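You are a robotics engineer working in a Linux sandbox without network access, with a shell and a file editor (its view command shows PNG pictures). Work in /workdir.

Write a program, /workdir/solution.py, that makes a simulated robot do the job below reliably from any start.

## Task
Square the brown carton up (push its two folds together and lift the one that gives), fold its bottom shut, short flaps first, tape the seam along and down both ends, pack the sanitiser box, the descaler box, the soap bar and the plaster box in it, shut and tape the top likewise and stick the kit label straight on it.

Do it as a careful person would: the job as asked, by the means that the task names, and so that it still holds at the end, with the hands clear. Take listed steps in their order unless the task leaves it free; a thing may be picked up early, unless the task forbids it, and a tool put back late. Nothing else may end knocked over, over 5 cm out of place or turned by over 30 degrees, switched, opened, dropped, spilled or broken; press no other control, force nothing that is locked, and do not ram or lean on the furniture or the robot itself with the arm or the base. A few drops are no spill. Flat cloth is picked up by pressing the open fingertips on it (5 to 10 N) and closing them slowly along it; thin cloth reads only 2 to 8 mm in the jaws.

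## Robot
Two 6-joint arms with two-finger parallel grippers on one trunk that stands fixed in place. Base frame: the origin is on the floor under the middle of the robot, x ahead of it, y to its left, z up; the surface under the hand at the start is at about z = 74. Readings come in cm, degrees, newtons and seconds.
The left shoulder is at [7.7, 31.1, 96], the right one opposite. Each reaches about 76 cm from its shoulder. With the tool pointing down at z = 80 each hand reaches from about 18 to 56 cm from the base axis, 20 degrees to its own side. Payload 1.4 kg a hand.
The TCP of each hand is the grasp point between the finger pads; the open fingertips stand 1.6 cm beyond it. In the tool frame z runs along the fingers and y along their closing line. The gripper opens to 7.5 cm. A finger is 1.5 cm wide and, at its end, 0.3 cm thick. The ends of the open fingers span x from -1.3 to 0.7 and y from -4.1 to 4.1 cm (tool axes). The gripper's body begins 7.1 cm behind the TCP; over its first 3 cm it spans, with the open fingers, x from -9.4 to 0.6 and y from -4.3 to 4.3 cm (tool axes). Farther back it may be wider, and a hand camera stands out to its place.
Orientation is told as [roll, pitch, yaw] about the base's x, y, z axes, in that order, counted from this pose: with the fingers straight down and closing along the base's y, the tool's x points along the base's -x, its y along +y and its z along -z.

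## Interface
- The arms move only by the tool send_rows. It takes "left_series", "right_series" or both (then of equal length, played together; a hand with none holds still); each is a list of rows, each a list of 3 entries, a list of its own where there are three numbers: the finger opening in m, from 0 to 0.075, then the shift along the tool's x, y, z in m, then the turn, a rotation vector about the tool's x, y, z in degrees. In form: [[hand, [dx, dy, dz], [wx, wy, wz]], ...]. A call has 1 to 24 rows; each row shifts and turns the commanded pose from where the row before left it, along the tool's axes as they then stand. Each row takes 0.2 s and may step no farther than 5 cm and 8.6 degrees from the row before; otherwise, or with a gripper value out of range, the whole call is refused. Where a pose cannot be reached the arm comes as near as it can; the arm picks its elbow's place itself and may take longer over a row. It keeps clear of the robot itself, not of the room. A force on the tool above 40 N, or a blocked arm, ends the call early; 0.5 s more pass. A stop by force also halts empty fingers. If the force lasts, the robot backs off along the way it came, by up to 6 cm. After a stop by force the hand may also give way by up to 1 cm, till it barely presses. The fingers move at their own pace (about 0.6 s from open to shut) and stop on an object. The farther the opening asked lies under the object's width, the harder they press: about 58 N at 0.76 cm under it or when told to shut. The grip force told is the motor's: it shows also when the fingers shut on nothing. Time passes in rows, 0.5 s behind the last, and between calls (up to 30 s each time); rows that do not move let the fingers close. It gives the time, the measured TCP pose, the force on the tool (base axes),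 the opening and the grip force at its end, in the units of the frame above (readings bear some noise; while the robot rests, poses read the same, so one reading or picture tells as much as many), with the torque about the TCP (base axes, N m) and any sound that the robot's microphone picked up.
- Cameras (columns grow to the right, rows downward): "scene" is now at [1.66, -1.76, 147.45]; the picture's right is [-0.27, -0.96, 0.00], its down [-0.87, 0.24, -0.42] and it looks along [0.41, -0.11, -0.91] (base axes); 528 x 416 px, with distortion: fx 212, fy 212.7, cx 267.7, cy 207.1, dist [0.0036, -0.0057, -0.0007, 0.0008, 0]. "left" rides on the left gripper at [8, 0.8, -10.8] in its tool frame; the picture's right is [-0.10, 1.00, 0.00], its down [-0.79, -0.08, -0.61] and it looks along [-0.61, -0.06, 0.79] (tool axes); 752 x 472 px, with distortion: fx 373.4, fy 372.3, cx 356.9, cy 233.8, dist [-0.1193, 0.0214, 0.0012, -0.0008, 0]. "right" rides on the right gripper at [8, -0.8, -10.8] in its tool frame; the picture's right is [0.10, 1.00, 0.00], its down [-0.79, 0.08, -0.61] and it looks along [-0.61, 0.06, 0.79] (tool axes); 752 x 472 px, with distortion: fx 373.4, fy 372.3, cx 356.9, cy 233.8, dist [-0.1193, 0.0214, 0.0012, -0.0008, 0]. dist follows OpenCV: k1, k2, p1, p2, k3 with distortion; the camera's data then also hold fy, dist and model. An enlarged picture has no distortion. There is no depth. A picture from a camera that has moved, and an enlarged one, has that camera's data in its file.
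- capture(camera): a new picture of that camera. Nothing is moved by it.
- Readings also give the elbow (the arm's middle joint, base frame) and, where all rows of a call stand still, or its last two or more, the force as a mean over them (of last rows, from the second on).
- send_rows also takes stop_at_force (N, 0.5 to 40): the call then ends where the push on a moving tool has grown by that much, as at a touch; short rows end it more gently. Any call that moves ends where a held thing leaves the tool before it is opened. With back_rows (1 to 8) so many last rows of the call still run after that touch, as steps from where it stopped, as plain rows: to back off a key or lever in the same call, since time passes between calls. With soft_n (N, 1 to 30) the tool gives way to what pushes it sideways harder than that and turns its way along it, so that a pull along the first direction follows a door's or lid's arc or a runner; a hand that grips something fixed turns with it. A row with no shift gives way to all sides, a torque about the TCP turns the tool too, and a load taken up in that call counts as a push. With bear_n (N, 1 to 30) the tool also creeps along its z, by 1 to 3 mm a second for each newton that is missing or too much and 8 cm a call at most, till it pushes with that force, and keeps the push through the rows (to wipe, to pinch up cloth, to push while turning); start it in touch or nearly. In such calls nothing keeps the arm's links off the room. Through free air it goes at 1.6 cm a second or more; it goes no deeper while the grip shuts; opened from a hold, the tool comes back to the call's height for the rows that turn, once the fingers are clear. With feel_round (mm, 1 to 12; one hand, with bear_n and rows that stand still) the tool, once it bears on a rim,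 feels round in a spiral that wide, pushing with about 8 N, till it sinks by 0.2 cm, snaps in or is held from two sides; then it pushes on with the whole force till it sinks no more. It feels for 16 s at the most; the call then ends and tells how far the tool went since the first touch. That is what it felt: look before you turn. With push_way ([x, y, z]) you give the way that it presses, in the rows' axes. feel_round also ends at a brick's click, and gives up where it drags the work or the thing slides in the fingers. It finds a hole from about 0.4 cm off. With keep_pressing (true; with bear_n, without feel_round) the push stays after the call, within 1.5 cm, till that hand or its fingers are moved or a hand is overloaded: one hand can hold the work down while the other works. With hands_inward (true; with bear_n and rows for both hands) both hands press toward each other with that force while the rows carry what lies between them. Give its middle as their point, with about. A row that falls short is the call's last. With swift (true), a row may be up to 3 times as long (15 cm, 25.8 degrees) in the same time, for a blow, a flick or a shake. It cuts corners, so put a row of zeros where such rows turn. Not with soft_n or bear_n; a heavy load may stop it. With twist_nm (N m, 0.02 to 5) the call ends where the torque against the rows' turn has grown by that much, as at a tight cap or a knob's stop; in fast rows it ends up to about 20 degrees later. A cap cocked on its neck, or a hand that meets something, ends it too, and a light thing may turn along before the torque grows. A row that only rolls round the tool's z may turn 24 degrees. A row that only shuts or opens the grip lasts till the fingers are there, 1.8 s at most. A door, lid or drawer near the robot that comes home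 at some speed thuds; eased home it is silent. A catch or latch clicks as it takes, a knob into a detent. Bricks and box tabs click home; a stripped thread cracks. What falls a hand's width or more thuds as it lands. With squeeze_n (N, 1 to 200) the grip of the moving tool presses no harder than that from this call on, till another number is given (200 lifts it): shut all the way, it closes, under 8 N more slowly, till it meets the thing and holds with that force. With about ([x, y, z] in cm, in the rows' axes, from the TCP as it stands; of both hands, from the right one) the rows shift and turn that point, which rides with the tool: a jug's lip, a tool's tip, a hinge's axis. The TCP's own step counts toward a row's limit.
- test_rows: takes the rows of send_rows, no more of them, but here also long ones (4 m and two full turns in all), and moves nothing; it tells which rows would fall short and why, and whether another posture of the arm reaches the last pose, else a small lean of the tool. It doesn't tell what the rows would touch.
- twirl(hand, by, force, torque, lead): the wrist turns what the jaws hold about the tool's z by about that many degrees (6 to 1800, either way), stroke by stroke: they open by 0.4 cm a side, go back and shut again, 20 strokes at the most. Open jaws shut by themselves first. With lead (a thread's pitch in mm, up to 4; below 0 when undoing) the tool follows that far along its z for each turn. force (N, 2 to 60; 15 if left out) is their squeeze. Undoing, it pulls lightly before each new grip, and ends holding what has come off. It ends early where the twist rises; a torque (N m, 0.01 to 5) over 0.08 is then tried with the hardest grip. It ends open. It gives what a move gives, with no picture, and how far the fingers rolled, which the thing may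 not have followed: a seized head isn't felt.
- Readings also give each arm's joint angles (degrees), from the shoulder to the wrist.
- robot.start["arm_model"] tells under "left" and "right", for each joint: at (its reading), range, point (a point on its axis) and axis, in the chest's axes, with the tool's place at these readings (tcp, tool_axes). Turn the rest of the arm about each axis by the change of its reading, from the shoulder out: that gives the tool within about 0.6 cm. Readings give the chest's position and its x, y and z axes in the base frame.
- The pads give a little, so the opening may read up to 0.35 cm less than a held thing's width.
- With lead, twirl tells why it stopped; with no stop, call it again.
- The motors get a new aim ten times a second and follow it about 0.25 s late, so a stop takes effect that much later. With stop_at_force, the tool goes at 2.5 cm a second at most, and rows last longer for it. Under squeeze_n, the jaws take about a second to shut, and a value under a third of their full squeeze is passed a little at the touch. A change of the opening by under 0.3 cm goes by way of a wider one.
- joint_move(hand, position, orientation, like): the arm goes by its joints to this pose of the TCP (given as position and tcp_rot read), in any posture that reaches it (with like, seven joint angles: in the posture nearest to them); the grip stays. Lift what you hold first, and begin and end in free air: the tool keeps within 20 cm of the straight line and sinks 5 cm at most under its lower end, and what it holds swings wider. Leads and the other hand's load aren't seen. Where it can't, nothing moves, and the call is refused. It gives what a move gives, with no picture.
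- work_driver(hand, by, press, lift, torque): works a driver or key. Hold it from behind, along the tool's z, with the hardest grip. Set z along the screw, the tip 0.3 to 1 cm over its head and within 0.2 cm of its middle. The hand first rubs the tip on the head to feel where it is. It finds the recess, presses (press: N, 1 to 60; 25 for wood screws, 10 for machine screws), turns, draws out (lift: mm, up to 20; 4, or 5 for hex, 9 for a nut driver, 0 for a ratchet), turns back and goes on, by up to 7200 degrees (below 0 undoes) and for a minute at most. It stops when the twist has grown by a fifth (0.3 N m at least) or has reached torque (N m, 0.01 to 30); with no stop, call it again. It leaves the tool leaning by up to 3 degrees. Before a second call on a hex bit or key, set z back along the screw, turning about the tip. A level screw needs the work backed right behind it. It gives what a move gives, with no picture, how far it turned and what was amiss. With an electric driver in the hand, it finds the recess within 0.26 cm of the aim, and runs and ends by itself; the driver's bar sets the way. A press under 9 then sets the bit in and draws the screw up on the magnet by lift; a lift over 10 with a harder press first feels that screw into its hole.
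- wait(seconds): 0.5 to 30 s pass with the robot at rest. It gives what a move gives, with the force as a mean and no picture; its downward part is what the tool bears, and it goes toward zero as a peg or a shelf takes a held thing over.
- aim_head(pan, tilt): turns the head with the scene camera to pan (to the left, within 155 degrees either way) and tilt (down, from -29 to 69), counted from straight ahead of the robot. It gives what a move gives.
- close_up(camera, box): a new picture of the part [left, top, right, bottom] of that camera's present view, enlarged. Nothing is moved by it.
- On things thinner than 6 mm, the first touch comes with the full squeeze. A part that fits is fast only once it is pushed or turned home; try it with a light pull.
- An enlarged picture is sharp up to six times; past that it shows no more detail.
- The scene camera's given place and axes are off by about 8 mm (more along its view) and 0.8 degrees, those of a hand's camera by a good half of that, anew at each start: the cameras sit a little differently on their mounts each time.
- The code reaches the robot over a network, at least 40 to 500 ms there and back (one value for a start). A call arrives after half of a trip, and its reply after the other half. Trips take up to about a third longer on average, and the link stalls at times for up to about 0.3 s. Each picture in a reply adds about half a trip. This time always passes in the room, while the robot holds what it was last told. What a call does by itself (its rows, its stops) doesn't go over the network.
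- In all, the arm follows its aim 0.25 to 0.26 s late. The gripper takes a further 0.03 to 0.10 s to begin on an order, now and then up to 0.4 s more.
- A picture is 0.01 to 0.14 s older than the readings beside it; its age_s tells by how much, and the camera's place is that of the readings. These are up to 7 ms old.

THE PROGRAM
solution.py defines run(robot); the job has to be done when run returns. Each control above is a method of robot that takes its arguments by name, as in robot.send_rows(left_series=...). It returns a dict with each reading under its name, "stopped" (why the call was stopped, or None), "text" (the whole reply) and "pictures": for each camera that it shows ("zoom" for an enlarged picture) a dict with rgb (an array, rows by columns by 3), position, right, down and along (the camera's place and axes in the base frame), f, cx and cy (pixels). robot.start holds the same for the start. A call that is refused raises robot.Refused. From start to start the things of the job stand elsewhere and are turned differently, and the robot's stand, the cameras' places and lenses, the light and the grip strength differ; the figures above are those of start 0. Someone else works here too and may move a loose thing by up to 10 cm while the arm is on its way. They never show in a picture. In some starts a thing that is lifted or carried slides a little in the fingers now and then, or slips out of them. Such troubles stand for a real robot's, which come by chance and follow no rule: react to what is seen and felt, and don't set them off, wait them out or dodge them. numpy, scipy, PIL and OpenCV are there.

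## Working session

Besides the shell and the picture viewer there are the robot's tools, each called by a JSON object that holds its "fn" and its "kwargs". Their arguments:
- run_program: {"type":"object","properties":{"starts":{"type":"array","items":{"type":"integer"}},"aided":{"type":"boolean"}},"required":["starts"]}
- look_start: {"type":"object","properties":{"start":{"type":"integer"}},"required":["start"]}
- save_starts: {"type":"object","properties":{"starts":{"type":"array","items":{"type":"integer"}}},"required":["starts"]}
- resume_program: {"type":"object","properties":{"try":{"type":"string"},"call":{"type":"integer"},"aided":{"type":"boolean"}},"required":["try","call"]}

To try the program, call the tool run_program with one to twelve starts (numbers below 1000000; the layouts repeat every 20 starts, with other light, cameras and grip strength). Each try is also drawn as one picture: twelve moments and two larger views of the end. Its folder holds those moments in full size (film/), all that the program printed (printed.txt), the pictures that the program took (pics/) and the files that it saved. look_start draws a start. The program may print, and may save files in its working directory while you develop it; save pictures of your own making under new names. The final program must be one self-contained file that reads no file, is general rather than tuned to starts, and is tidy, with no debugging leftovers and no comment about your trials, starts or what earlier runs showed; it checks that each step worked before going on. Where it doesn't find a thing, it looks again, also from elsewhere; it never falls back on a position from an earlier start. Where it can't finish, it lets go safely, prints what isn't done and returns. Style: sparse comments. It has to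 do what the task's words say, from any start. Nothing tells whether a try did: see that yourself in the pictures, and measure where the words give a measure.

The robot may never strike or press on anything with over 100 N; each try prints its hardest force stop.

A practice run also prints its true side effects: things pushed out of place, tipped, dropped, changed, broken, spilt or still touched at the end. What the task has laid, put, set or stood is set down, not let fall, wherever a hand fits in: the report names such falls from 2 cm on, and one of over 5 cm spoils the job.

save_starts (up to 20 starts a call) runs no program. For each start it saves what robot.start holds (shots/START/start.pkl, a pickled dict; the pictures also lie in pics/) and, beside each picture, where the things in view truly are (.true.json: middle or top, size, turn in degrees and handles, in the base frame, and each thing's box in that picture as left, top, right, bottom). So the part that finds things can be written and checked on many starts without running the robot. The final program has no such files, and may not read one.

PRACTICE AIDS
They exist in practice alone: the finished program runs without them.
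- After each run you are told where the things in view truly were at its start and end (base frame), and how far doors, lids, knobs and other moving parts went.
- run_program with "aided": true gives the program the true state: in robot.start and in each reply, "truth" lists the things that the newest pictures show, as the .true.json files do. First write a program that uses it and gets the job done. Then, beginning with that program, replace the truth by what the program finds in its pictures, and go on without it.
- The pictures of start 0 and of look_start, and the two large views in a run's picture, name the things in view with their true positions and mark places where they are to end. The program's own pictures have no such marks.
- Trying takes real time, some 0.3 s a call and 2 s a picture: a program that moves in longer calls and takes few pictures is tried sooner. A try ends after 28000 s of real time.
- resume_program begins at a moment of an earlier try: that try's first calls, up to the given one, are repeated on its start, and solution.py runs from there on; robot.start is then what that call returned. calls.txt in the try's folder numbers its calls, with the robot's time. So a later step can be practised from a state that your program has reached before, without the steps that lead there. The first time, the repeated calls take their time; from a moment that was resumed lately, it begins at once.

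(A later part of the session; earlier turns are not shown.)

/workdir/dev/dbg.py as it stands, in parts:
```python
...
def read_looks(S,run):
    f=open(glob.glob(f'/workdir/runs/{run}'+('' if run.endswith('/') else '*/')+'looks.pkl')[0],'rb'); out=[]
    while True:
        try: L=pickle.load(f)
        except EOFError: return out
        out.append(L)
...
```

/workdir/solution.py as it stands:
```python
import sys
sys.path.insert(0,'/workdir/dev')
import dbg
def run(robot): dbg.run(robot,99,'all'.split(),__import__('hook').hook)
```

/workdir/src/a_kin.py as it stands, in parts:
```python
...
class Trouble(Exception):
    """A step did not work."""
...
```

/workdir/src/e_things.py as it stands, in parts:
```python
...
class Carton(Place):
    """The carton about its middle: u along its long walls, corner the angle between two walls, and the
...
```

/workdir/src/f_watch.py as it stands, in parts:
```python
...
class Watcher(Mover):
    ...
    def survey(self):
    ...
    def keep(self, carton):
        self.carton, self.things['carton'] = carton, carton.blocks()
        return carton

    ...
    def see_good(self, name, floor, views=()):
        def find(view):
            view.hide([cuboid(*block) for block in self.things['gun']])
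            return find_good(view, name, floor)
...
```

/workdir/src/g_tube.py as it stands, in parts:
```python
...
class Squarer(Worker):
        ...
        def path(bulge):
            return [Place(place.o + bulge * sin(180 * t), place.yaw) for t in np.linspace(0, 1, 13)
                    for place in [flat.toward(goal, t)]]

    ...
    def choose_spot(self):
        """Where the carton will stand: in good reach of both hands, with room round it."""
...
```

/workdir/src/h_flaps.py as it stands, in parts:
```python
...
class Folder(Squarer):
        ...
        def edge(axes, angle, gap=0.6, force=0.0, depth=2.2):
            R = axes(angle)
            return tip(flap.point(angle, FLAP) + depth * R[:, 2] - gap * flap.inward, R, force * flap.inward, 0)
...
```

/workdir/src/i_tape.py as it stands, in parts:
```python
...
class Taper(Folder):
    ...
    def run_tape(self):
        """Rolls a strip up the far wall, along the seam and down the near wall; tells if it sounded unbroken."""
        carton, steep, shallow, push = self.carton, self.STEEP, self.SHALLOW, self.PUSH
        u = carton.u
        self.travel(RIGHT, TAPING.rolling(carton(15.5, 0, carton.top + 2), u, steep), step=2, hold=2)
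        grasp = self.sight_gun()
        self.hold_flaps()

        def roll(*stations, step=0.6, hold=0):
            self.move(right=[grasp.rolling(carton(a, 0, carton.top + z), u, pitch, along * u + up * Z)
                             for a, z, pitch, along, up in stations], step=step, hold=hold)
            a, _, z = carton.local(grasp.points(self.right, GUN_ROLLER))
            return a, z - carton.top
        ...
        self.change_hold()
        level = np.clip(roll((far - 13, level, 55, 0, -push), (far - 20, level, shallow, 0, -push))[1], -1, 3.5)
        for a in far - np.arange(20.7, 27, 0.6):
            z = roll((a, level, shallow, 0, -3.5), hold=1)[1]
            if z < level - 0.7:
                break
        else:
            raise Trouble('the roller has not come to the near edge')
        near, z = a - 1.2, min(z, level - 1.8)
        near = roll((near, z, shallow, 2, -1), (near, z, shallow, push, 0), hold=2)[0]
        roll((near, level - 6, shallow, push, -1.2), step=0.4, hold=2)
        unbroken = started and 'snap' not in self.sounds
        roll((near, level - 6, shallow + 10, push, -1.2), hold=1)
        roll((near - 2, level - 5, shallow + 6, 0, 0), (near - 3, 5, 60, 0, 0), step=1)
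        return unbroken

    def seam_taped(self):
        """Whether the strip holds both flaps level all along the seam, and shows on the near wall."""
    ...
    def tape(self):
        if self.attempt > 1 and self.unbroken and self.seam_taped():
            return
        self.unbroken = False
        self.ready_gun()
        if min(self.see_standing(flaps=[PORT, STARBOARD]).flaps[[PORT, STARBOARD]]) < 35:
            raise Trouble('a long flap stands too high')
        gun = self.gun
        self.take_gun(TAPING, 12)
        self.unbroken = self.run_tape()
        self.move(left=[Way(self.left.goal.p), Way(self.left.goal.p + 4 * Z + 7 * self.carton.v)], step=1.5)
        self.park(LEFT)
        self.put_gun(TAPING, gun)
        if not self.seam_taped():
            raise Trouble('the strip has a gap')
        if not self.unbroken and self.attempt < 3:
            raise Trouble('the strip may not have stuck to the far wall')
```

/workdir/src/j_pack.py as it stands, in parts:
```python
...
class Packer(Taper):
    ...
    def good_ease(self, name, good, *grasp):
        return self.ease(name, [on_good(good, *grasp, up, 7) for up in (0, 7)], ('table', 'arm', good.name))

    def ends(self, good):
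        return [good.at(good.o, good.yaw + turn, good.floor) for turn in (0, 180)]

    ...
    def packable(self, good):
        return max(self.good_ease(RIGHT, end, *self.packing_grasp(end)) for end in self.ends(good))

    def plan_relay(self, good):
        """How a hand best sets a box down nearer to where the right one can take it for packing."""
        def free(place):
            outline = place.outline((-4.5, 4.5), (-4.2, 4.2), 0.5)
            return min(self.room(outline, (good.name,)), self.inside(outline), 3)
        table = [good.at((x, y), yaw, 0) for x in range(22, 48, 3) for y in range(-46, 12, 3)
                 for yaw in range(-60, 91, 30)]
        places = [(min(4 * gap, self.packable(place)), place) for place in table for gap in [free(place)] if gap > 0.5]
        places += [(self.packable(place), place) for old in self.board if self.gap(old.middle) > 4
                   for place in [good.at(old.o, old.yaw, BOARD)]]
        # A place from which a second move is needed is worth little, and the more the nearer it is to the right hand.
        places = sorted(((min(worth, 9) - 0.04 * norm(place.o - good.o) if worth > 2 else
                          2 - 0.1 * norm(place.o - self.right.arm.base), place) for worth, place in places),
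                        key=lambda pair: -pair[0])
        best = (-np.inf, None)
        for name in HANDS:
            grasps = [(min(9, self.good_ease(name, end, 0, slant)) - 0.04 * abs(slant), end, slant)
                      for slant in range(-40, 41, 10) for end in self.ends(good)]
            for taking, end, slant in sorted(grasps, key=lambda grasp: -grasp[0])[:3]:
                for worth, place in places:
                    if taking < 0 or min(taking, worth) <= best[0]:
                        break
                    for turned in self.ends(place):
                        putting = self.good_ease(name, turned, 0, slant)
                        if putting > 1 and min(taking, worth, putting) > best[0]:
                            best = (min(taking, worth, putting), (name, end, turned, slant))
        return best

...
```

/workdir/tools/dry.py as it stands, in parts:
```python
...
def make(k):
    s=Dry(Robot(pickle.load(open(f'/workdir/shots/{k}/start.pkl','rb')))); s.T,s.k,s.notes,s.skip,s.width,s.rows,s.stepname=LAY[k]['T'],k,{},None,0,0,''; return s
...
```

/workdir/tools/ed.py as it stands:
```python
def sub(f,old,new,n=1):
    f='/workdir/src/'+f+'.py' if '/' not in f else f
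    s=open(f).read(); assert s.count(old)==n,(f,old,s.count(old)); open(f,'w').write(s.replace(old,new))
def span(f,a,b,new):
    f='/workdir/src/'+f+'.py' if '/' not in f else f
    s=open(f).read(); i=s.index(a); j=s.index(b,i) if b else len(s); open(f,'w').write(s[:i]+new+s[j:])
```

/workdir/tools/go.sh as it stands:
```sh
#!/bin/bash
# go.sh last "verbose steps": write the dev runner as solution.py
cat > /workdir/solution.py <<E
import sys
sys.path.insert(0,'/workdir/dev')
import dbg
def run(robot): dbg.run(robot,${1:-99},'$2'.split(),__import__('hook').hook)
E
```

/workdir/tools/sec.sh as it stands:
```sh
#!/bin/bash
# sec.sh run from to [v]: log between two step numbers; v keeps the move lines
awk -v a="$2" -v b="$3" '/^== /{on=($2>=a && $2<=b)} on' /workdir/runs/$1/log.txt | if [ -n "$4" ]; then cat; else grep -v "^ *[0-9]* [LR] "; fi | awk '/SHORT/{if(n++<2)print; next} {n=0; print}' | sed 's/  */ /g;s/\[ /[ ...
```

```bash
cd /workdir; PYTHONPATH=tools python - <<'E'
from ed import *
sub('i_tape','''        near, z = a - 1.2, min(z, level - 1.8)
        near = roll((near, z, shallow, 2, -1), (near, z, shallow, push, 0), hold=2)[0]
''','''        near, z = a - 1.2, level - 2.9
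        near, z = roll((near, z, shallow, 0, -1.5), (near, z, shallow, 2, -1.5), (near, z, shallow, push, -1), hold=2)
        if z > level - 0.7:
            raise Trouble('the roller has not stayed on the near wall')
''')
sub('i_tape','''        unbroken = started and 'snap' not in self.sounds
        roll((near, level - 6, shallow + 10, push, -1.2), hold=1)
''','''        self.unbroken = started and 'snap' not in self.sounds
        with contextlib.suppress(Trouble):
            roll((near, level - 6, shallow + 10, push, -1.2), hold=1)
''')
sub('i_tape','''step=1)
        return unbroken
''','''step=1)
''')
sub('i_tape','self.unbroken = self.run_tape()','self.run_tape()')
sub('i_tape','along the seam and down the near wall; tells if it sounded unbroken."""','along the seam and down the near wall, and tilts the blade into it."""')
E
grep -h "held thing" runs/11[3-5]_*/log.txt | grep STOP | wc -l; for f in $(grep -l "held thing" runs/11[0-5]_*/log.txt); do echo $f $(awk '/^== /{s=$3} /STOP.*held thing/{print s,$2}' $f); done; cat > /tmp/b.py <<'E'
import sys; sys.path.insert(0,'/workdir/tools'); sys.path.insert(0,'/workdir/dev')
from looks import *
Ls=dbg.read_looks(S,'115_start56/'); last=None
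for L in Ls[55:]:
    for k,t in L['T'].items():
        if 'gun' in k:
            x=(np.round(t['centre'],0).tolist(),round(t['yaw']))
            if x!=last: print(L['k'],L['n'],L['step'],t); last=x
E
python /tmp/b.py; tools/sec.sh 115_start56 10 10 v | tail -22 | cut -c1-120 | head -12; ls runs/115_start56/ runs/115_start56/film; cat src/k_label.py; cat dev/hook.py | head -50
```

```text
6
runs/114_start22/log.txt tape 400 tape 451
runs/114_start24/log.txt tape 354
runs/115_start55/log.txt pack 516
runs/115_start56/log.txt tape 318
runs/115_start59/log.txt pack 628
56 264 bend_long_flap {'name': 'red tape gun', 'centre': [39.6, -57.4, 76.9], 'size': [30.7, 12.5, 5.8], 'yaw': 23.0, 'tilt': 0, 'foot_top_z': [74.0, 79.8], 'handles': [[31.7, -62.7, 76.9]]}
60 283 tape {'name': 'red tape gun', 'centre': [56.8, -25.6, 108.3], 'size': [30.7, 12.5, 5.8], 'yaw': -29.0, 'tilt': 90, 'foot_top_z': [91.7, 124.8], 'handles': [[52.7, -23.3, 116.6]]}
62 323 tape {'name': 'red tape gun', 'centre': [40.5, -59.9, 76.9], 'size': [30.7, 12.5, 5.8], 'yaw': 28.0, 'tilt': 0, 'foot_top_z': [74.0, 79.8], 'handles': [[33.0, -65.8, 76.9]]}
 roll [-12.2 -0.7] is [-10.7 -1.6 -0.6] b -1.2 F [-4 -4] C [0 -0.3] L [-6.1 5] [-1 14]
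 308 heard: rip
 308 R [-22.4 0.7 28.5] err [0.7 -0.6 0] [-2 -2 -2] F [-6 2 -2] o 2.17 ld 3.5 lbf=90 bbf=90 bw=93 lw=87 fbf=90 C[45.3 -1
 roll [-10.7 -4.7] is [-9.5 -1.2 -4.2] b -1.0 F [-7 -2] C [1.1 -0.1] L [-5.4 4.9] [0 14]
 309 heard: snap
 309 R [-19.5 0.7 30.3] err [1.1 -0.9 -0.4] [-3 -2 -3] F [-5 2 -6] o 2.17 ld 5.3 lbf=90 bbf=90 bw=93 lw=87 fbf=90 C[46.5
 roll [-10.7 -4.7] is [-8.6 -1.9 -4.4] b -1.6 F [-5 -6] C [2.2 0.3] L [-4.8 5.1] [0 13]
 310 R [-20.6 0.7 40.8] err [-0.2 0.2 0] [1 0 0] F [-2 0 -7] o 2.17 ld 3.4 lbf=90 bbf=90 bw=93 lw=87 fbf=90 C[46.5 -19.2
 roll [-13.7 5] is [-14 0.5 5] b 0.6 F [-1 -7] C [2.2 0.3] L [-4.8 5.1] [0 14]
 311 L [-6.5 12.7 22.6] err [0.1 0.1 -0.4] [0 0 0] F [-2 0 -2] o 0.0 ld 1.4 bbf=90 bw=93 lbf=90 lw=87 fbf=90 C[46.4 -19.
 312 L [-48.1 48.5 28] err [-0.1 0.1 0.5] [0 0 0] F [1 1 1] o 0.0 ld 1.0 lbf=90 lw=87 bbf=90 fbf=90 bw=93 C[46.4 -19.2 8
 316 R [13.6 -41.1 14.2] err [-0.4 -0.2 -0.2] [0 0 0] F [0 0 -3] o 2.17 ld 2.2 fbf=90 lbf=90 C[46.3 -19 86.2] -21 up[0 0
runs/115_start56/:
calls.txt
film
film.png
log.txt
looks.pkl
pics
printed.txt
solution.py
states.pkl

runs/115_start56/film:
00_0s.png
01_53s.png
02_96s.png
03_162s.png
04_261s.png
05_369s.png
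06_578s.png
07_763s.png
08_944s.png
09_1163s.png
10_1359s.png
11_1623s.png


# ---------------------------------------------------------------- the label

class Pinch(namedtuple('Pinch', 'row pitch side skew')):
    """How the label is held by its free end, and how far beside the seam it is to lie."""

    def way(self, place, a, z, steeper=0.0, grip=None):
        along, pitch = Rz(self.skew) @ place.u, self.pitch + steeper
        return tip(place(a, 0, z), frame(along * cos(pitch) - Z * sin(pitch), self.side * Rz(90) @ along), grip=grip)

    def peeling(self, feeder):
        return [self.way(feeder, a, LABEL_HEIGHT + z) for a, z in ((-3.4, 1), (-4, 2.5), (-5, 4.5), (-7, 7.5))]

    def laying(self, target, top, angle):
        """The way that has the label's far end on the carton, and the label at this angle to it."""
        return self.way(target, 4.5 - 7.7 * cos(angle), top + 7.7 * sin(angle), 8)

    def target(self, carton):
        return Place(carton(0, self.row), carton.yaw)


class Labeller(Packer):
    """The left hand lays the label beside the seam, and the right one presses it on."""

    def __init__(self, robot):
        super().__init__(robot)
        self.pinch = None

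    def take_label(self):
        carton = self.see_standing()
        feeder = self.see_label()

        def ease(pinch):
            target = pinch.target(carton)
            taking = [pinch.way(feeder, -9, LABEL_HEIGHT, grip=3), pinch.way(feeder, -3.2, LABEL_HEIGHT),
                      pinch.peeling(feeder)[-1]]
            laying = [pinch.laying(target, carton.top, angle) for angle in (40, 7)] + [pinch.way(target, -9, carton.top + 3, 8)]
            return min(self.ease(LEFT, taking, ('feeder', 'arm')), self.ease(LEFT, laying, ('carton', 'arm')))
        options = itertools.product((-3.6, 3.6), (20, 26, 32, 40), (1, -1), (0, -15, 15, -30, 30))
        pinch = prefer(itertools.starmap(Pinch, options),
                       lambda pinch: 0.1 * (pinch.pitch + pinch.row) + 0.2 * abs(pinch.skew), ease)
        self.travel(LEFT, pinch.way(feeder, -9, LABEL_HEIGHT, grip=3), hold=1)
        self.confirm(LEFT, find_label, feeder, vec(12, 12, 5))
        self.settle(LEFT)
        self.move(left=pinch.way(feeder, -3.2, LABEL_HEIGHT), step=1)
        self.settle(LEFT)
        self.set_grip(LEFT, 0, squeeze_n=200)
        self.move(left=pinch.peeling(feeder), step=0.7)
        self.travel(LEFT, raised(pinch.laying(pinch.target(carton), carton.top, 35), 4))
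        if find_label(self.look(feeder.o + 3 * Z, vec(12, 12, 5))):
            raise Trouble('the label has not come off its feeder')
        self.pinch = pinch

    def pressing_axes(self, label, spots, beside=None):
        u, v, top = label.u, label.v, self.carton.top
        options = [frame(k * v + j * u - Z, x) for k in (0.3, 0.6, 1) for j in (0, -0.3, 0.3, 0.6) for x in (-u, u, -v)]
        return prefer(options, lambda R: 3 * R[2, 2], lambda R: self.ease(
            RIGHT, [tip(label(*spot, top + z), R, grip=0) for spot in spots for z in (0, 4)], ('carton',), beside))

    def dab(self, label, spots, R):
        """Presses on these spots of the label in turn, and stays on the last."""
        def finger(spot, z, force=0.0):
            return tip(label(*spot, self.carton.top + z), R, -force * Z, 0)
        self.travel(RIGHT, finger(spots[0], 4))
        self.settle(RIGHT)
        for before, spot in zip(spots[:1] + spots, spots):
            self.move(right=[finger(before, 0), finger(before, 1.5)] * (spot != before)
                      + [finger(spot, 1.5), finger(spot, 0), finger(spot, 0, 5.5)], step=1, hold=2)

    def lift_finger(self):
        self.move(right=[Way(self.right.goal.p), Way(self.right.goal.p + 5 * Z)], step=1.5)
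        self.park(RIGHT)

    def lay_label(self):
        if self.left.opening > 0.3:
            return
        carton, pinch = self.see_carton() if self.attempt > 1 else self.carton, self.pinch
        target, top = pinch.target(carton), carton.top
        self.rescue = lambda: self.move(left=Way(self.left.p + 7 * Z))
        self.travel(LEFT, raised(pinch.laying(target, top, 35), 4))
        self.confirm_carton()
        self.move(left=raised(pinch.laying(target, top, 35), 1.5), step=1.5)
        self.settle(LEFT)
        self.look(target(0, 0, top), vec(9, 9, 4))
        self.move(left=[pinch.laying(target, top, angle) for angle in (35, 25, 15, 7)], step=0.5, hold=1)
        self.look(target(0, 0, top), vec(9, 9, 4))
        self.rescue, spots = None, [(2.5, 0), (0, 0)]
        self.dab(target, spots, self.pressing_axes(target, spots))
        self.set_grip(LEFT, 0.8)
        self.move(left=pinch.way(target, -6, top + 1.2, 8), step=0.5, hold=1)
        self.move(left=pinch.way(target, -9, top + 3, 8), step=1)
        self.park(LEFT)
        self.lift_finger()

    def see_stuck_label(self):
        self.park()
        carton = self.see_carton()
        target = self.pinch.target(carton)
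        label = find_paper(self.look(target(0, 0, carton.top), vec(10, 10, 2)), target, TABLE + carton.top)
        if not label:
            raise Trouble('the label does not show on the carton')
        return label

    def rub_label(self):
        label, spots = self.see_stuck_label(), [(-1.8, 0), (-3.6, 1.9), (-3.6, -1.9), (0, -1.9), (3.6, -1.9), (3.6, 1.9), (0, 1.9)]
        self.dab(label, spots, self.pressing_axes(label, spots))
        self.lift_finger()
        askew = abs(wrap(self.see_stuck_label().yaw - self.carton.yaw))
        if askew > 6:
            print(f'The label is not straight: it lies {askew:.0f} degrees off the seam.')
import numpy as np
def hook(S,G,P,wrap):
    def gun(s,grasp,tag):
        t=G.T.get('red tape gun')
        if not t: return P('   gun',tag,'unseen')
        est=grasp.points(s.right,np.array([[0,0,0],[9.4,1.7,0]])); c=s.carton
        d=[c.R.T@(np.array(p)-e) for p,e in zip((t['handles'][0],t['centre']),est)]
        P('   gun',tag,'err handle',d[0],'centre',d[1],'roller b',round(d[0][1]+(d[1][1]-d[0][1])*23.3/9.4,1),t['yaw'],t['tilt'])
    @wrap(S.Taper,'sight_gun')
    def _(old,s):
        g=G.grasp=old(s); gun(s,g,f'#{G.k} droop {S.rotvec(g.R@S.TAPING.R.T)[1]:.1f}'); return g
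    @wrap(S.Taper,'seam_taped')
    def _(old,s):
        r=old(s); P(f'   taped#{G.k}',r); return r
    @wrap(S.Body,'move')
    def _(old,s,*a,**k):
        import sys
        old(s,*a,**k)
        if sys._getframe(2).f_code.co_name=='roll' and getattr(S,'ROLL',1):
            import dbg
            c=s.carton; h=s.right; g=G.grasp; goal=h.goal.p+(S.GUN_ROLLER-g.p)@g.R@h.goal.R.T; t=G.T.get('red tape gun'); tb=''
            if t: a0,a1=c.local(t['handles'][0]),c.local(t['centre']); tb=round(a0[1]+(a1[1]-a0[1])*23.3/9.4,1)
            P('    roll',c.local(goal)[::2]-(0,c.top),'is',c.local(g.points(h,S.GUN_ROLLER))-(0,0,c.top),'b',tb,'F',(h.force@c.R)[::2].round(),'C',dbg.carton_error(S,c,G.T)[0][:2],'L',c.local(s.left.fingertip)[:2],(s.left.force@c.R)[::2].round())
    def where(s,names):
        c=s.carton
        return [f"{n.split()[0]}{c.local(t['centre'])} {S.wrap(t['yaw']+90*(n=='kit label')-c.yaw,180):.0f} t{t['tilt']}" for n in names for t in [G.T.get(n)] if t]
    @wrap(S.Packer,'packed')
    def _(old,s,n):
        r=old(s,n); P(f'   packed#{G.k}',r,*where(s,[m for m in S.GOODS if m not in s.things])); return r
    @wrap(S.Packer,'put_good')
    def _(old,s,name,good,*g):
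        P('   relay',name[0],good.o[:2],round(good.yaw),good.floor,g); return old(s,name,good,*g)
    @wrap(S.Folder,'carry')
    def _(old,s,turn=0):
        P('   carry',turn); return old(s,turn)
    @wrap(S.Watcher,'look')
    def _(old,s,*a):
        v=old(s,*a)
        if 'label' in G.step: P(f'   lab#{G.k}',*where(s,['kit label']),s.pinch and tuple(s.pinch))
        return v
    fp=S.find_paper
    def find_paper(*a):
        r=fp(*a); P('   paper',r and (a[1].local(r.o)[:2],round(r.yaw-a[1].yaw,1))); return r
    S.find_paper=find_paper
```

```bash
cd /workdir; cat tools/dryall.sh; tools/dryall.sh 2>&1 | cut -c1-420
```

```text
#!/bin/bash
cd /workdir; python tools/dry.py 0 1 2 3 4 5 6 7 8 9 > /tmp/o1 2>&1 & python tools/dry.py 10 11 12 13 14 15 16 17 18 19 > /tmp/o2 2>&1; wait; cat /tmp/o1 /tmp/o2
0 spot [ 43. -18.] -25 slides 1 (-3.6, 20, 1, 0) r40:40,-34 r20:40,-34 r30:37,-34 24s
     shut_near_flap raise_flap BODY -1.5
1 TROUBLE 14 pack the descaler box cannot be brought in reach []
1 spot [ 42. -27.] -31 slides 1 None l0:34,11 17s
     pack take_good/travel l carton 0.9
2 spot [ 43. -18.] -25 slides 0 (-3.6, 20, 1, 0) l0:37,2 l0:37,2 l0:37,2 l0:37,2 21s
     shut_near_flap raise_flap BODY -1.5
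3 spot [ 43. -18.] -25 slides 1 (-3.6, 20, 1, 0) r30:43,-37 l0:44,6 r30:43,-37 l30:44,6 r20:43,-37 l0:44,6 r20:43,-37 23s
     shut_near_flap raise_flap BODY -1.5
4 spot [ 42. -18.] -25 slides 1 (-3.6, 20, 1, 0) r10:40,-37 l0:41,4 r10:40,-37 r40:40,-37 r40:40,-37 16s
     shut_near_flap raise_flap BODY -1.5
5 spot [ 39. -18.] -25 slides 1 (3.6, 32, 1, 0) l0:40,-1 r40:34,-34 17s
     crack travel ARM 0.8; crack ARM 0.5; shut_near_flap raise_flap BODY -2.0
6 spot [ 43. -18.] -25 slides 1 (-3.6, 26, 1, 0) l0:46,2 r20:46,-1 r40:46,-1 r10:46,-1 19s
     shut_near_flap raise_flap BODY -1.5
7 spot [ 43. -25.] -30 slides 1 (3.6, 26, 1, 0) l10:35,12 21s
     shut_near_flap raise_flap BODY -0.5
8 spot [ 43. -18.] -25 slides 1 (-3.6, 32, 1, 0) l0:30,16 r30:46,-1 l0:40,-1 23s
     shut_near_flap raise_flap BODY -1.5
9 spot [ 42. -19.] -26 slides 1 (-3.6, 20, 1, 0) r10:43,-37 l0:41,3 r10:40,-46 r30:40,-46 r40:40,-46 22s
     shut_near_flap raise_flap BODY -1.5
10 spot [ 43. -18.] -25 slides 1 (-3.6, 20, 1, 0) l-10:43,5 l-10:43,5 l0:34,5 l0:34,5 25s
     shut_near_flap raise_flap BODY -1.5
11 spot [ 40. -19.] -26 slides 1 (-3.6, 40, 1, 0) l0:28,11 l0:28,11 l0:31,11 l0:31,11 33s
     open_up BODY -0.4; open_up travel BODY -0.4; shut_near_flap raise_flap BODY -2.1
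12 spot [ 39. -25.] -30 slides 1 (3.6, 20, 1, 0) r40:37,-43 r20:37,-43 22s
     open_up BODY -0.2; open_up travel BODY -0.2; shut_near_flap raise_flap BODY -1.6
13 spot [ 44. -22.] -28 slides 1 (-3.6, 20, 1, 0) r10:34,-34 r40:34,-34 17s
     shut_near_flap raise_flap BODY -0.2
14 spot [ 40. -18.] -25 slides 1 (-3.6, 40, 1, 0) r40:43,-1 r40:40,-1 18s
     open_up BODY -0.1; open_up travel BODY -0.1; shut_near_flap raise_flap BODY -2.0; take_label travel l carton 0.1
15 spot [ 43. -18.] -25 slides 2 (-3.6, 20, 1, 0) l0:37,5 l0:37,5 l0:31,5 l0:31,5 18s
     shut_near_flap raise_flap BODY -1.5
16 spot [ 42. -21.] -27 slides 1 (-3.6, 32, 1, 0) l10:30,3 19s
     shut_near_flap raise_flap BODY -1.6
17 spot [ 42. -18.] -25 slides 1 (3.6, 26, -1, 0) r-20:31,-31 l10:43,-1 r40:34,-31 22s
     shut_near_flap raise_flap BODY -1.5
18 spot [ 42. -18.] -25 slides 1 (-3.6, 32, 1, 0) l0:34,5 l0:34,5 l10:37,5 l0:31,2 23s
     crack ARM 1.0; shut_near_flap raise_flap BODY -1.5
19 spot [ 43. -18.] -25 slides 2 (-3.6, 32, 1, 0) l0:37,2 l0:37,2 l0:28,2 l0:28,2 30s
     shut_near_flap raise_flap BODY -1.5
```

```bash
cd /workdir; sed -i "s/for block in self.things\['gun'\]\])/for block in self.things.get('gun', ())])/" src/f_watch.py; cat > /tmp/c.py <<'E'
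import sys; sys.path.insert(0,'/workdir/tools'); sys.path.insert(0,'/workdir/dev')
from dry import *
s=make(1); s.survey(); s.choose_spot(); s.keep(Carton(UPRIGHT,(*s.spot.o[:2],s.spot.yaw,90,-72,0,0,0)))
print(s.label.o,s.edge.o)
del s.things['sanitiser box']
for n,g in s.goods.items():
    print(n,g.o,g.yaw,round(s.packable(g),1))
    if n in s.things:
      for h in HANDS: print('  ',h,sorted([(round(s.good_ease(h,e,0,sl),1),sl,round(e.yaw)) for sl in range(-40,41,10) for e in s.ends(g)])[-3:])
      w,r=s.plan_relay(g); print('   ',w,r and (r[0],r[2].o,r[2].yaw,r[3]))
E
python /tmp/c.py
```

```text
[43.7 -1.6 74. ] [19.  0. 74.]
sanitiser box [33.1 -8.1 74. ] -180.0 -1.9
descaler box [21.1 -8.7 74. ] -175.0 -21.1
   left [(np.float64(-3.5), -30, 5), (np.float64(-1.5), -40, 5), (np.float64(0.5), -20, 5)]
   right [(np.float64(-3.5), -30, 5), (np.float64(-1.5), -40, 5), (np.float64(0.5), -20, 5)]
    -inf None
soap bar [32.7  0.3 74. ] -180.0 4.1
   left [(np.float64(7.2), 30, 0), (np.float64(11.3), 10, 0), (np.float64(13.9), 20, 0)]
   right [(np.float64(7.2), 30, 0), (np.float64(11.3), 10, 0), (np.float64(13.9), 20, 0)]
    7.496202141243711 ('right', array([ 28., -37.,  74.]), -60.0, 10)
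plaster box [20.7 -0.3 74. ] -175.0 -18.6
   left [(np.float64(-4.8), -40, 5), (np.float64(-1.2), -20, 5), (np.float64(5.3), -30, 5)]
   right [(np.float64(-4.8), -40, 5), (np.float64(-1.2), -20, 5), (np.float64(5.3), -30, 5)]
    4.0570415551620345 ('right', array([ 28., -37.,  74.]), -60.0, -30)
```

```bash
cd /workdir; sed -i 's/if taking < 0 or min/if taking < -3 or min/' src/j_pack.py; python tools/dry.py 1 | cut -c1-300; tools/go.sh 99 all; tools/sec.sh 115_start55 13 16 | grep -E "packed|!!" | cut -c1-200
```

```text
1 spot [ 42. -27.] -31 slides 1 (-3.6, 40, -1, -15) l0:34,11 l-20:34,11 r-30:28,-37 24s
     pack take_good/travel l carton 0.1; pack take_good BODY -0.5; pack put_good/travel r carton -0.0; shut_near_flap raise_flap BODY -0.9
 packed#80 True sanitiser[1.9 2.9 2.5] 3 t4
 packed#86 True sanitiser[1.9 3.4 2.5] 1 t5 descaler[2 -3.2 2.2] -1 t4
!! pack, try 1: a move was stopped: stopped in row 4 (left hand): the held thing left the tool; the commanded pose is now the measured one
 packed#90 False sanitiser[1.9 3.4 2.5] 2 t5 descaler[2 -3.2 2.2] 0 t4
 packed#95 True sanitiser[2.1 3.6 2.5] -3 t5 descaler[2.2 -3.2 2.2] -1 t5 soap[-5.7 -2.5 2] -2 t0
 packed#101 True sanitiser[2.1 3.6 2.5] -4 t5 descaler[2.1 -3.1 2.2] -2 t5 soap[-5.7 -2.9 2] -3 t0 plaster[-6.3 3.2 2.2] -1 t0
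```

{"fn": "resume_program", "kwargs": {"try": "115_start55", "call": 612, "aided": true}}

```text
start 55: the program ran to its end; ended at 2151 s after 425 calls; force stops 0; side effects: none; picture: runs/116_start55/film.png
truly, at the start (base frame, cm): brown carton middle [36.4, -11.2, 74.2], turned 14.0 degrees; sanitiser box middle [38.1, 30.1, 76.6], turned -95.0 degrees; brown carton inside top [37.5, -15.5, 81.3], turned 14.0 degrees; descaler box middle [37.6, 18.1, 76.3], turned -90.0 degrees; soap bar middle [29.7, 30.4, 76.1], turned -95.0 degrees; plaster box middle [29.2, 18.5, 76.2], turned -90.0 degrees; kit label middle [56.6, 21.0, 81.5], turned -119.0 degrees; brown carton left wall middle [33.5, -11.9, 74.8], turned to 2.0 degrees (shut 90.0, open 0.0); brown carton left top flap middle [31.5, -4.0, 74.8], turned to 0.0 degrees (shut 90.0, open 0.0); brown carton left bottom flap middle [35.5, -19.9, 74.8], turned to 0.0 degrees (shut 90.0, open 0.0); brown carton front top flap middle [34.3, -2.8, 74.2], turned to 0.0 degrees (shut 90.0, open 0.0); brown carton front bottom flap middle [38.5, -19.6, 74.2], turned to 0.0 degrees (shut 90.0, open 0.0); brown carton back wall middle [50.0, -7.8, 75.1], turned to 178.0 degrees (shut 90.0, open 0.0); stores board middle [33.6, 24.3, 74.4], turned -92.0 degrees; brown carton back top flap middle [47.8, 0.6, 75.1], turned to 0.0 degrees (shut 90.0, open 0.0); brown carton back bottom flap middle [52.1, -16.1, 75.1], turned to 0.0 degrees (shut 90.0, open 0.0)
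truly, at the end (base frame, cm): brown carton middle [40.1, -24.5, 79.2], turned 156.0 degrees; sanitiser box middle [46.5, -15.3, 76.4], turned 154.0 degrees; brown carton inside top [43.1, -17.9, 74.8], turned 156.0 degrees; descaler box middle [43.9, -21.5, 76.1], turned 154.0 degrees; soap bar middle [36.7, -18.6, 76.0], turned 154.0 degrees; plaster box middle [38.8, -12.9, 76.1], turned -25.0 degrees; kit label middle [42.1, -21.0, 84.5], turned -114.0 degrees; brown carton right top flap middle [36.9, -15.0, 83.9], turned to 89.9 degrees (shut 90.0, open 0.0); brown carton right wall middle [33.6, -13.6, 79.2], turned to 88.4 degrees (shut 90.0, open 0.0); brown carton back top flap middle [44.2, -14.5, 84.3], turned to 90.0 degrees (shut 90.0, open 0.0); brown carton back wall middle [45.7, -11.2, 79.2], turned to 91.6 degrees (shut 90.0, open 0.0); stores board middle [33.6, 24.3, 74.4], turned -92.0 degrees; brown carton front top flap middle [41.6, -21.2, 84.3], turned to 90.3 degrees (shut 90.0, open 0.0); brown carton back bottom flap middle [44.2, -14.5, 74.2], turned to 90.0 degrees (shut 90.0, open 0.0); brown carton left top flap middle [48.9, -20.7, 83.9], turned to 89.9 degrees (shut 90.0, open 0.0); brown carton front bottom flap middle [41.6, -21.2, 74.2], turned to 90.0 degrees (shut 90.0, open 0.0)
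truly, parts that move: brown carton left wall turns from 90 (shut) to 0 (open) degrees: 2 at the start, 2 to 135 on the way, 88.4 at the end; brown carton left top flap turns from 90 (shut) to 0 (open) degrees: 0 at the start, -1.7 to 141.1 on the way, 89.9 at the end; brown carton left bottom flap turns from 90 (shut) to 0 (open) degrees: 0 at the start, 0 to 144.7 on the way, 89.7 at the end; brown carton front top flap turns from 90 (shut) to 0 (open) degrees: 0 at the start, -2.5 to 90.3 on the way, 90.3 at the end; brown carton front bottom flap turns from 90 (shut) to 0 (open) degrees: 0 at the start, -9.9 to 90.3 on the way, 90 at the end; brown carton back wall turns from 90 (shut) to 0 (open) degrees: 178 at the start, 45 to 178 on the way, 91.6 at the end; brown carton back top flap turns from 90 (shut) to 0 (open) degrees: 0 at the start, -16.4 to 90.4 on the way, 90 at the end; brown carton back bottom flap turns from 90 (shut) to 0 (open) degrees: 0 at the start, -38.8 to 90.3 on the way, 90 at the end
shut near flap, try 1: a move was stopped: stopped in row 1 (left hand): the arm was blocked; the commanded pose is now the measured one
tape, try 1: the strip may not have stuck to the far wall
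tape, try 2: the strip may not have stuck to the far wall
tape, try 3: a move was stopped: stopped in row 23 (right hand): the held thing left the tool; the commanded pose is now the measured one
rub label, try 1: the carton does not look as it should
rub label, try 2: the carton does not look as it should
rub label, try 3: the carton does not look as it should
```

```bash
cd /workdir; ls; wc -l src/*.py; ls runs | tail -15; ls runs/116_start55; cat tools/go.sh; cat tools/sec.sh
```

```text
dev
pics
runs
shots
solution.py
src
start0
tools
view
   150 src/a_kin.py
   217 src/b_motion.py
   143 src/c_room.py
   151 src/d_sight.py
   366 src/e_things.py
   247 src/f_watch.py
   278 src/g_tube.py
   365 src/h_flaps.py
   217 src/i_tape.py
   144 src/j_pack.py
   111 src/k_label.py
    31 src/l_job.py
  2420 total
114_start35
114_start37
115_start41
115_start45
115_start46
115_start48
115_start50
115_start52
115_start53
115_start54
115_start55
115_start56
115_start58
115_start59
116_start55
calls.txt
film
film.png
log.txt
looks.pkl
pics
printed.txt
solution.py
states.pkl
#!/bin/bash
# go.sh last "verbose steps": write the dev runner as solution.py
cat > /workdir/solution.py <<E
import sys
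sys.path.insert(0,'/workdir/dev')
import dbg
def run(robot): dbg.run(robot,${1:-99},'$2'.split(),__import__('hook').hook)
E
#!/bin/bash
# sec.sh run from to [v]: log between two step numbers; v keeps the move lines
awk -v a="$2" -v b="$3" '/^== /{on=($2>=a && $2<=b)} on' /workdir/runs/$1/log.txt | if [ -n "$4" ]; then cat; else grep -v "^ *[0-9]* [LR] "; fi | awk '/SHORT/{if(n++<2)print; next} {n=0; print}' | sed 's/  */ /g;s/\[ /[/g;s/ \]/]/g;s/None/-/g;s/\. / /g;s/\.\]/]/g;s/-0\([] ]\)/0\1/g'
```

```bash
cd /workdir; cat src/l_job.py; cat src/k_label.py
```

```text
# ---------------------------------------------------------------- the job

def plan(job):
    """The parts of the job in their order, each with its steps."""
    shut = [(job.shut_near_flap,), (job.shut_far_flap,), (job.bend_long_flap, LEFT), (job.bend_long_flap, RIGHT)]
    return ([('find the things', [(job.survey,), (job.choose_spot,)]),
             ('square the carton up', [(job.crack,), (job.open_up,), (job.stand,), (job.true_up,)]),
             ('fold the bottom shut', shut), ('tape the bottom', [(job.tape,)]),
             ('turn the carton over', [(job.turn_over,), (job.splay,)])]
            + [(f'pack the {name}', [(job.pack, name)]) for name in GOODS]
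            + [('fold the top shut', shut), ('tape the top', [(job.tape,)]),
               ('stick the label on', [(job.take_label,), (job.lay_label,), (job.rub_label,)]),
               ('put the tape gun back', [(job.return_gun,)])])


def run(robot):
    job = Labeller(robot)
    parts = plan(job)
    try:
        while parts:
            for step in parts[0][1]:
                job.insist(*step)
            del parts[0]
        print('The carton is packed, taped and labelled.')
    except Trouble as trouble:
        with contextlib.suppress(Trouble):
            job.insist(job.return_gun, tries=1)
            del parts[-1]
        print(f"Stopped: {trouble}. Not done: {', '.join(words for words, _ in parts)}.")


# ---------------------------------------------------------------- the label

class Pinch(namedtuple('Pinch', 'row pitch side skew')):
    """How the label is held by its free end, and how far beside the seam it is to lie."""

    def way(self, place, a, z, steeper=0.0, grip=None):
        along, pitch = Rz(self.skew) @ place.u, self.pitch + steeper
        return tip(place(a, 0, z), frame(along * cos(pitch) - Z * sin(pitch), self.side * Rz(90) @ along), grip=grip)

    def peeling(self, feeder):
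        return [self.way(feeder, a, LABEL_HEIGHT + z) for a, z in ((-3.4, 1), (-4, 2.5), (-5, 4.5), (-7, 7.5))]

    def laying(self, target, top, angle):
        """The way that has the label's far end on the carton, and the label at this angle to it."""
        return self.way(target, 4.5 - 7.7 * cos(angle), top + 7.7 * sin(angle), 8)

    def target(self, carton):
        return Place(carton(0, self.row), carton.yaw)


class Labeller(Packer):
    """The left hand lays the label beside the seam, and the right one presses it on."""

    def __init__(self, robot):
        super().__init__(robot)
        self.pinch = None

    def take_label(self):
        carton = self.see_standing()
        feeder = self.see_label()

        def ease(pinch):
            target = pinch.target(carton)
            taking = [pinch.way(feeder, -9, LABEL_HEIGHT, grip=3), pinch.way(feeder, -3.2, LABEL_HEIGHT),
                      pinch.peeling(feeder)[-1]]
            laying = [pinch.laying(target, carton.top, angle) for angle in (40, 7)] + [pinch.way(target, -9, carton.top + 3, 8)]
            return min(self.ease(LEFT, taking, ('feeder', 'arm')), self.ease(LEFT, laying, ('carton', 'arm')))
        options = itertools.product((-3.6, 3.6), (20, 26, 32, 40), (1, -1), (0, -15, 15, -30, 30))
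        pinch = prefer(itertools.starmap(Pinch, options),
                       lambda pinch: 0.1 * (pinch.pitch + pinch.row) + 0.2 * abs(pinch.skew), ease)
        self.travel(LEFT, pinch.way(feeder, -9, LABEL_HEIGHT, grip=3), hold=1)
        self.confirm(LEFT, find_label, feeder, vec(12, 12, 5))
        self.settle(LEFT)
        self.move(left=pinch.way(feeder, -3.2, LABEL_HEIGHT), step=1)
        self.settle(LEFT)
        self.set_grip(LEFT, 0, squeeze_n=200)
        self.move(left=pinch.peeling(feeder), step=0.7)
        self.travel(LEFT, raised(pinch.laying(pinch.target(carton), carton.top, 35), 4))
        if find_label(self.look(feeder.o + 3 * Z, vec(12, 12, 5))):
            raise Trouble('the label has not come off its feeder')
        self.pinch = pinch

    def pressing_axes(self, label, spots, beside=None):
        u, v, top = label.u, label.v, self.carton.top
        options = [frame(k * v + j * u - Z, x) for k in (0.3, 0.6, 1) for j in (0, -0.3, 0.3, 0.6) for x in (-u, u, -v)]
        return prefer(options, lambda R: 3 * R[2, 2], lambda R: self.ease(
            RIGHT, [tip(label(*spot, top + z), R, grip=0) for spot in spots for z in (0, 4)], ('carton',), beside))

    def dab(self, label, spots, R):
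        """Presses on these spots of the label in turn, and stays on the last."""
        def finger(spot, z, force=0.0):
            return tip(label(*spot, self.carton.top + z), R, -force * Z, 0)
        self.travel(RIGHT, finger(spots[0], 4))
        self.settle(RIGHT)
        for before, spot in zip(spots[:1] + spots, spots):
            self.move(right=[finger(before, 0), finger(before, 1.5)] * (spot != before)
                      + [finger(spot, 1.5), finger(spot, 0), finger(spot, 0, 5.5)], step=1, hold=2)

    def lift_finger(self):
        self.move(right=[Way(self.right.goal.p), Way(self.right.goal.p + 5 * Z)], step=1.5)
        self.park(RIGHT)

    def lay_label(self):
        if self.left.opening > 0.3:
            return
        carton, pinch = self.see_carton() if self.attempt > 1 else self.carton, self.pinch
        target, top = pinch.target(carton), carton.top
        self.rescue = lambda: self.move(left=Way(self.left.p + 7 * Z))
        self.travel(LEFT, raised(pinch.laying(target, top, 35), 4))
        self.confirm_carton()
        self.move(left=raised(pinch.laying(target, top, 35), 1.5), step=1.5)
        self.settle(LEFT)
        self.look(target(0, 0, top), vec(9, 9, 4))
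        self.move(left=[pinch.laying(target, top, angle) for angle in (35, 25, 15, 7)], step=0.5, hold=1)
        self.look(target(0, 0, top), vec(9, 9, 4))
        self.rescue, spots = None, [(2.5, 0), (0, 0)]
        self.dab(target, spots, self.pressing_axes(target, spots))
        self.set_grip(LEFT, 0.8)
        self.move(left=pinch.way(target, -6, top + 1.2, 8), step=0.5, hold=1)
        self.move(left=pinch.way(target, -9, top + 3, 8), step=1)
        self.park(LEFT)
        self.lift_finger()

    def see_stuck_label(self):
        self.park()
        carton = self.see_carton()
        target = self.pinch.target(carton)
        label = find_paper(self.look(target(0, 0, carton.top), vec(10, 10, 2)), target, TABLE + carton.top)
        if not label:
            raise Trouble('the label does not show on the carton')
        return label

    def rub_label(self):
        label, spots = self.see_stuck_label(), [(-1.8, 0), (-3.6, 1.9), (-3.6, -1.9), (0, -1.9), (3.6, -1.9), (3.6, 1.9), (0, 1.9)]
        self.dab(label, spots, self.pressing_axes(label, spots))
        self.lift_finger()
        askew = abs(wrap(self.see_stuck_label().yaw - self.carton.yaw))
        if askew > 6:
            print(f'The label is not straight: it lies {askew:.0f} degrees off the seam.')
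```

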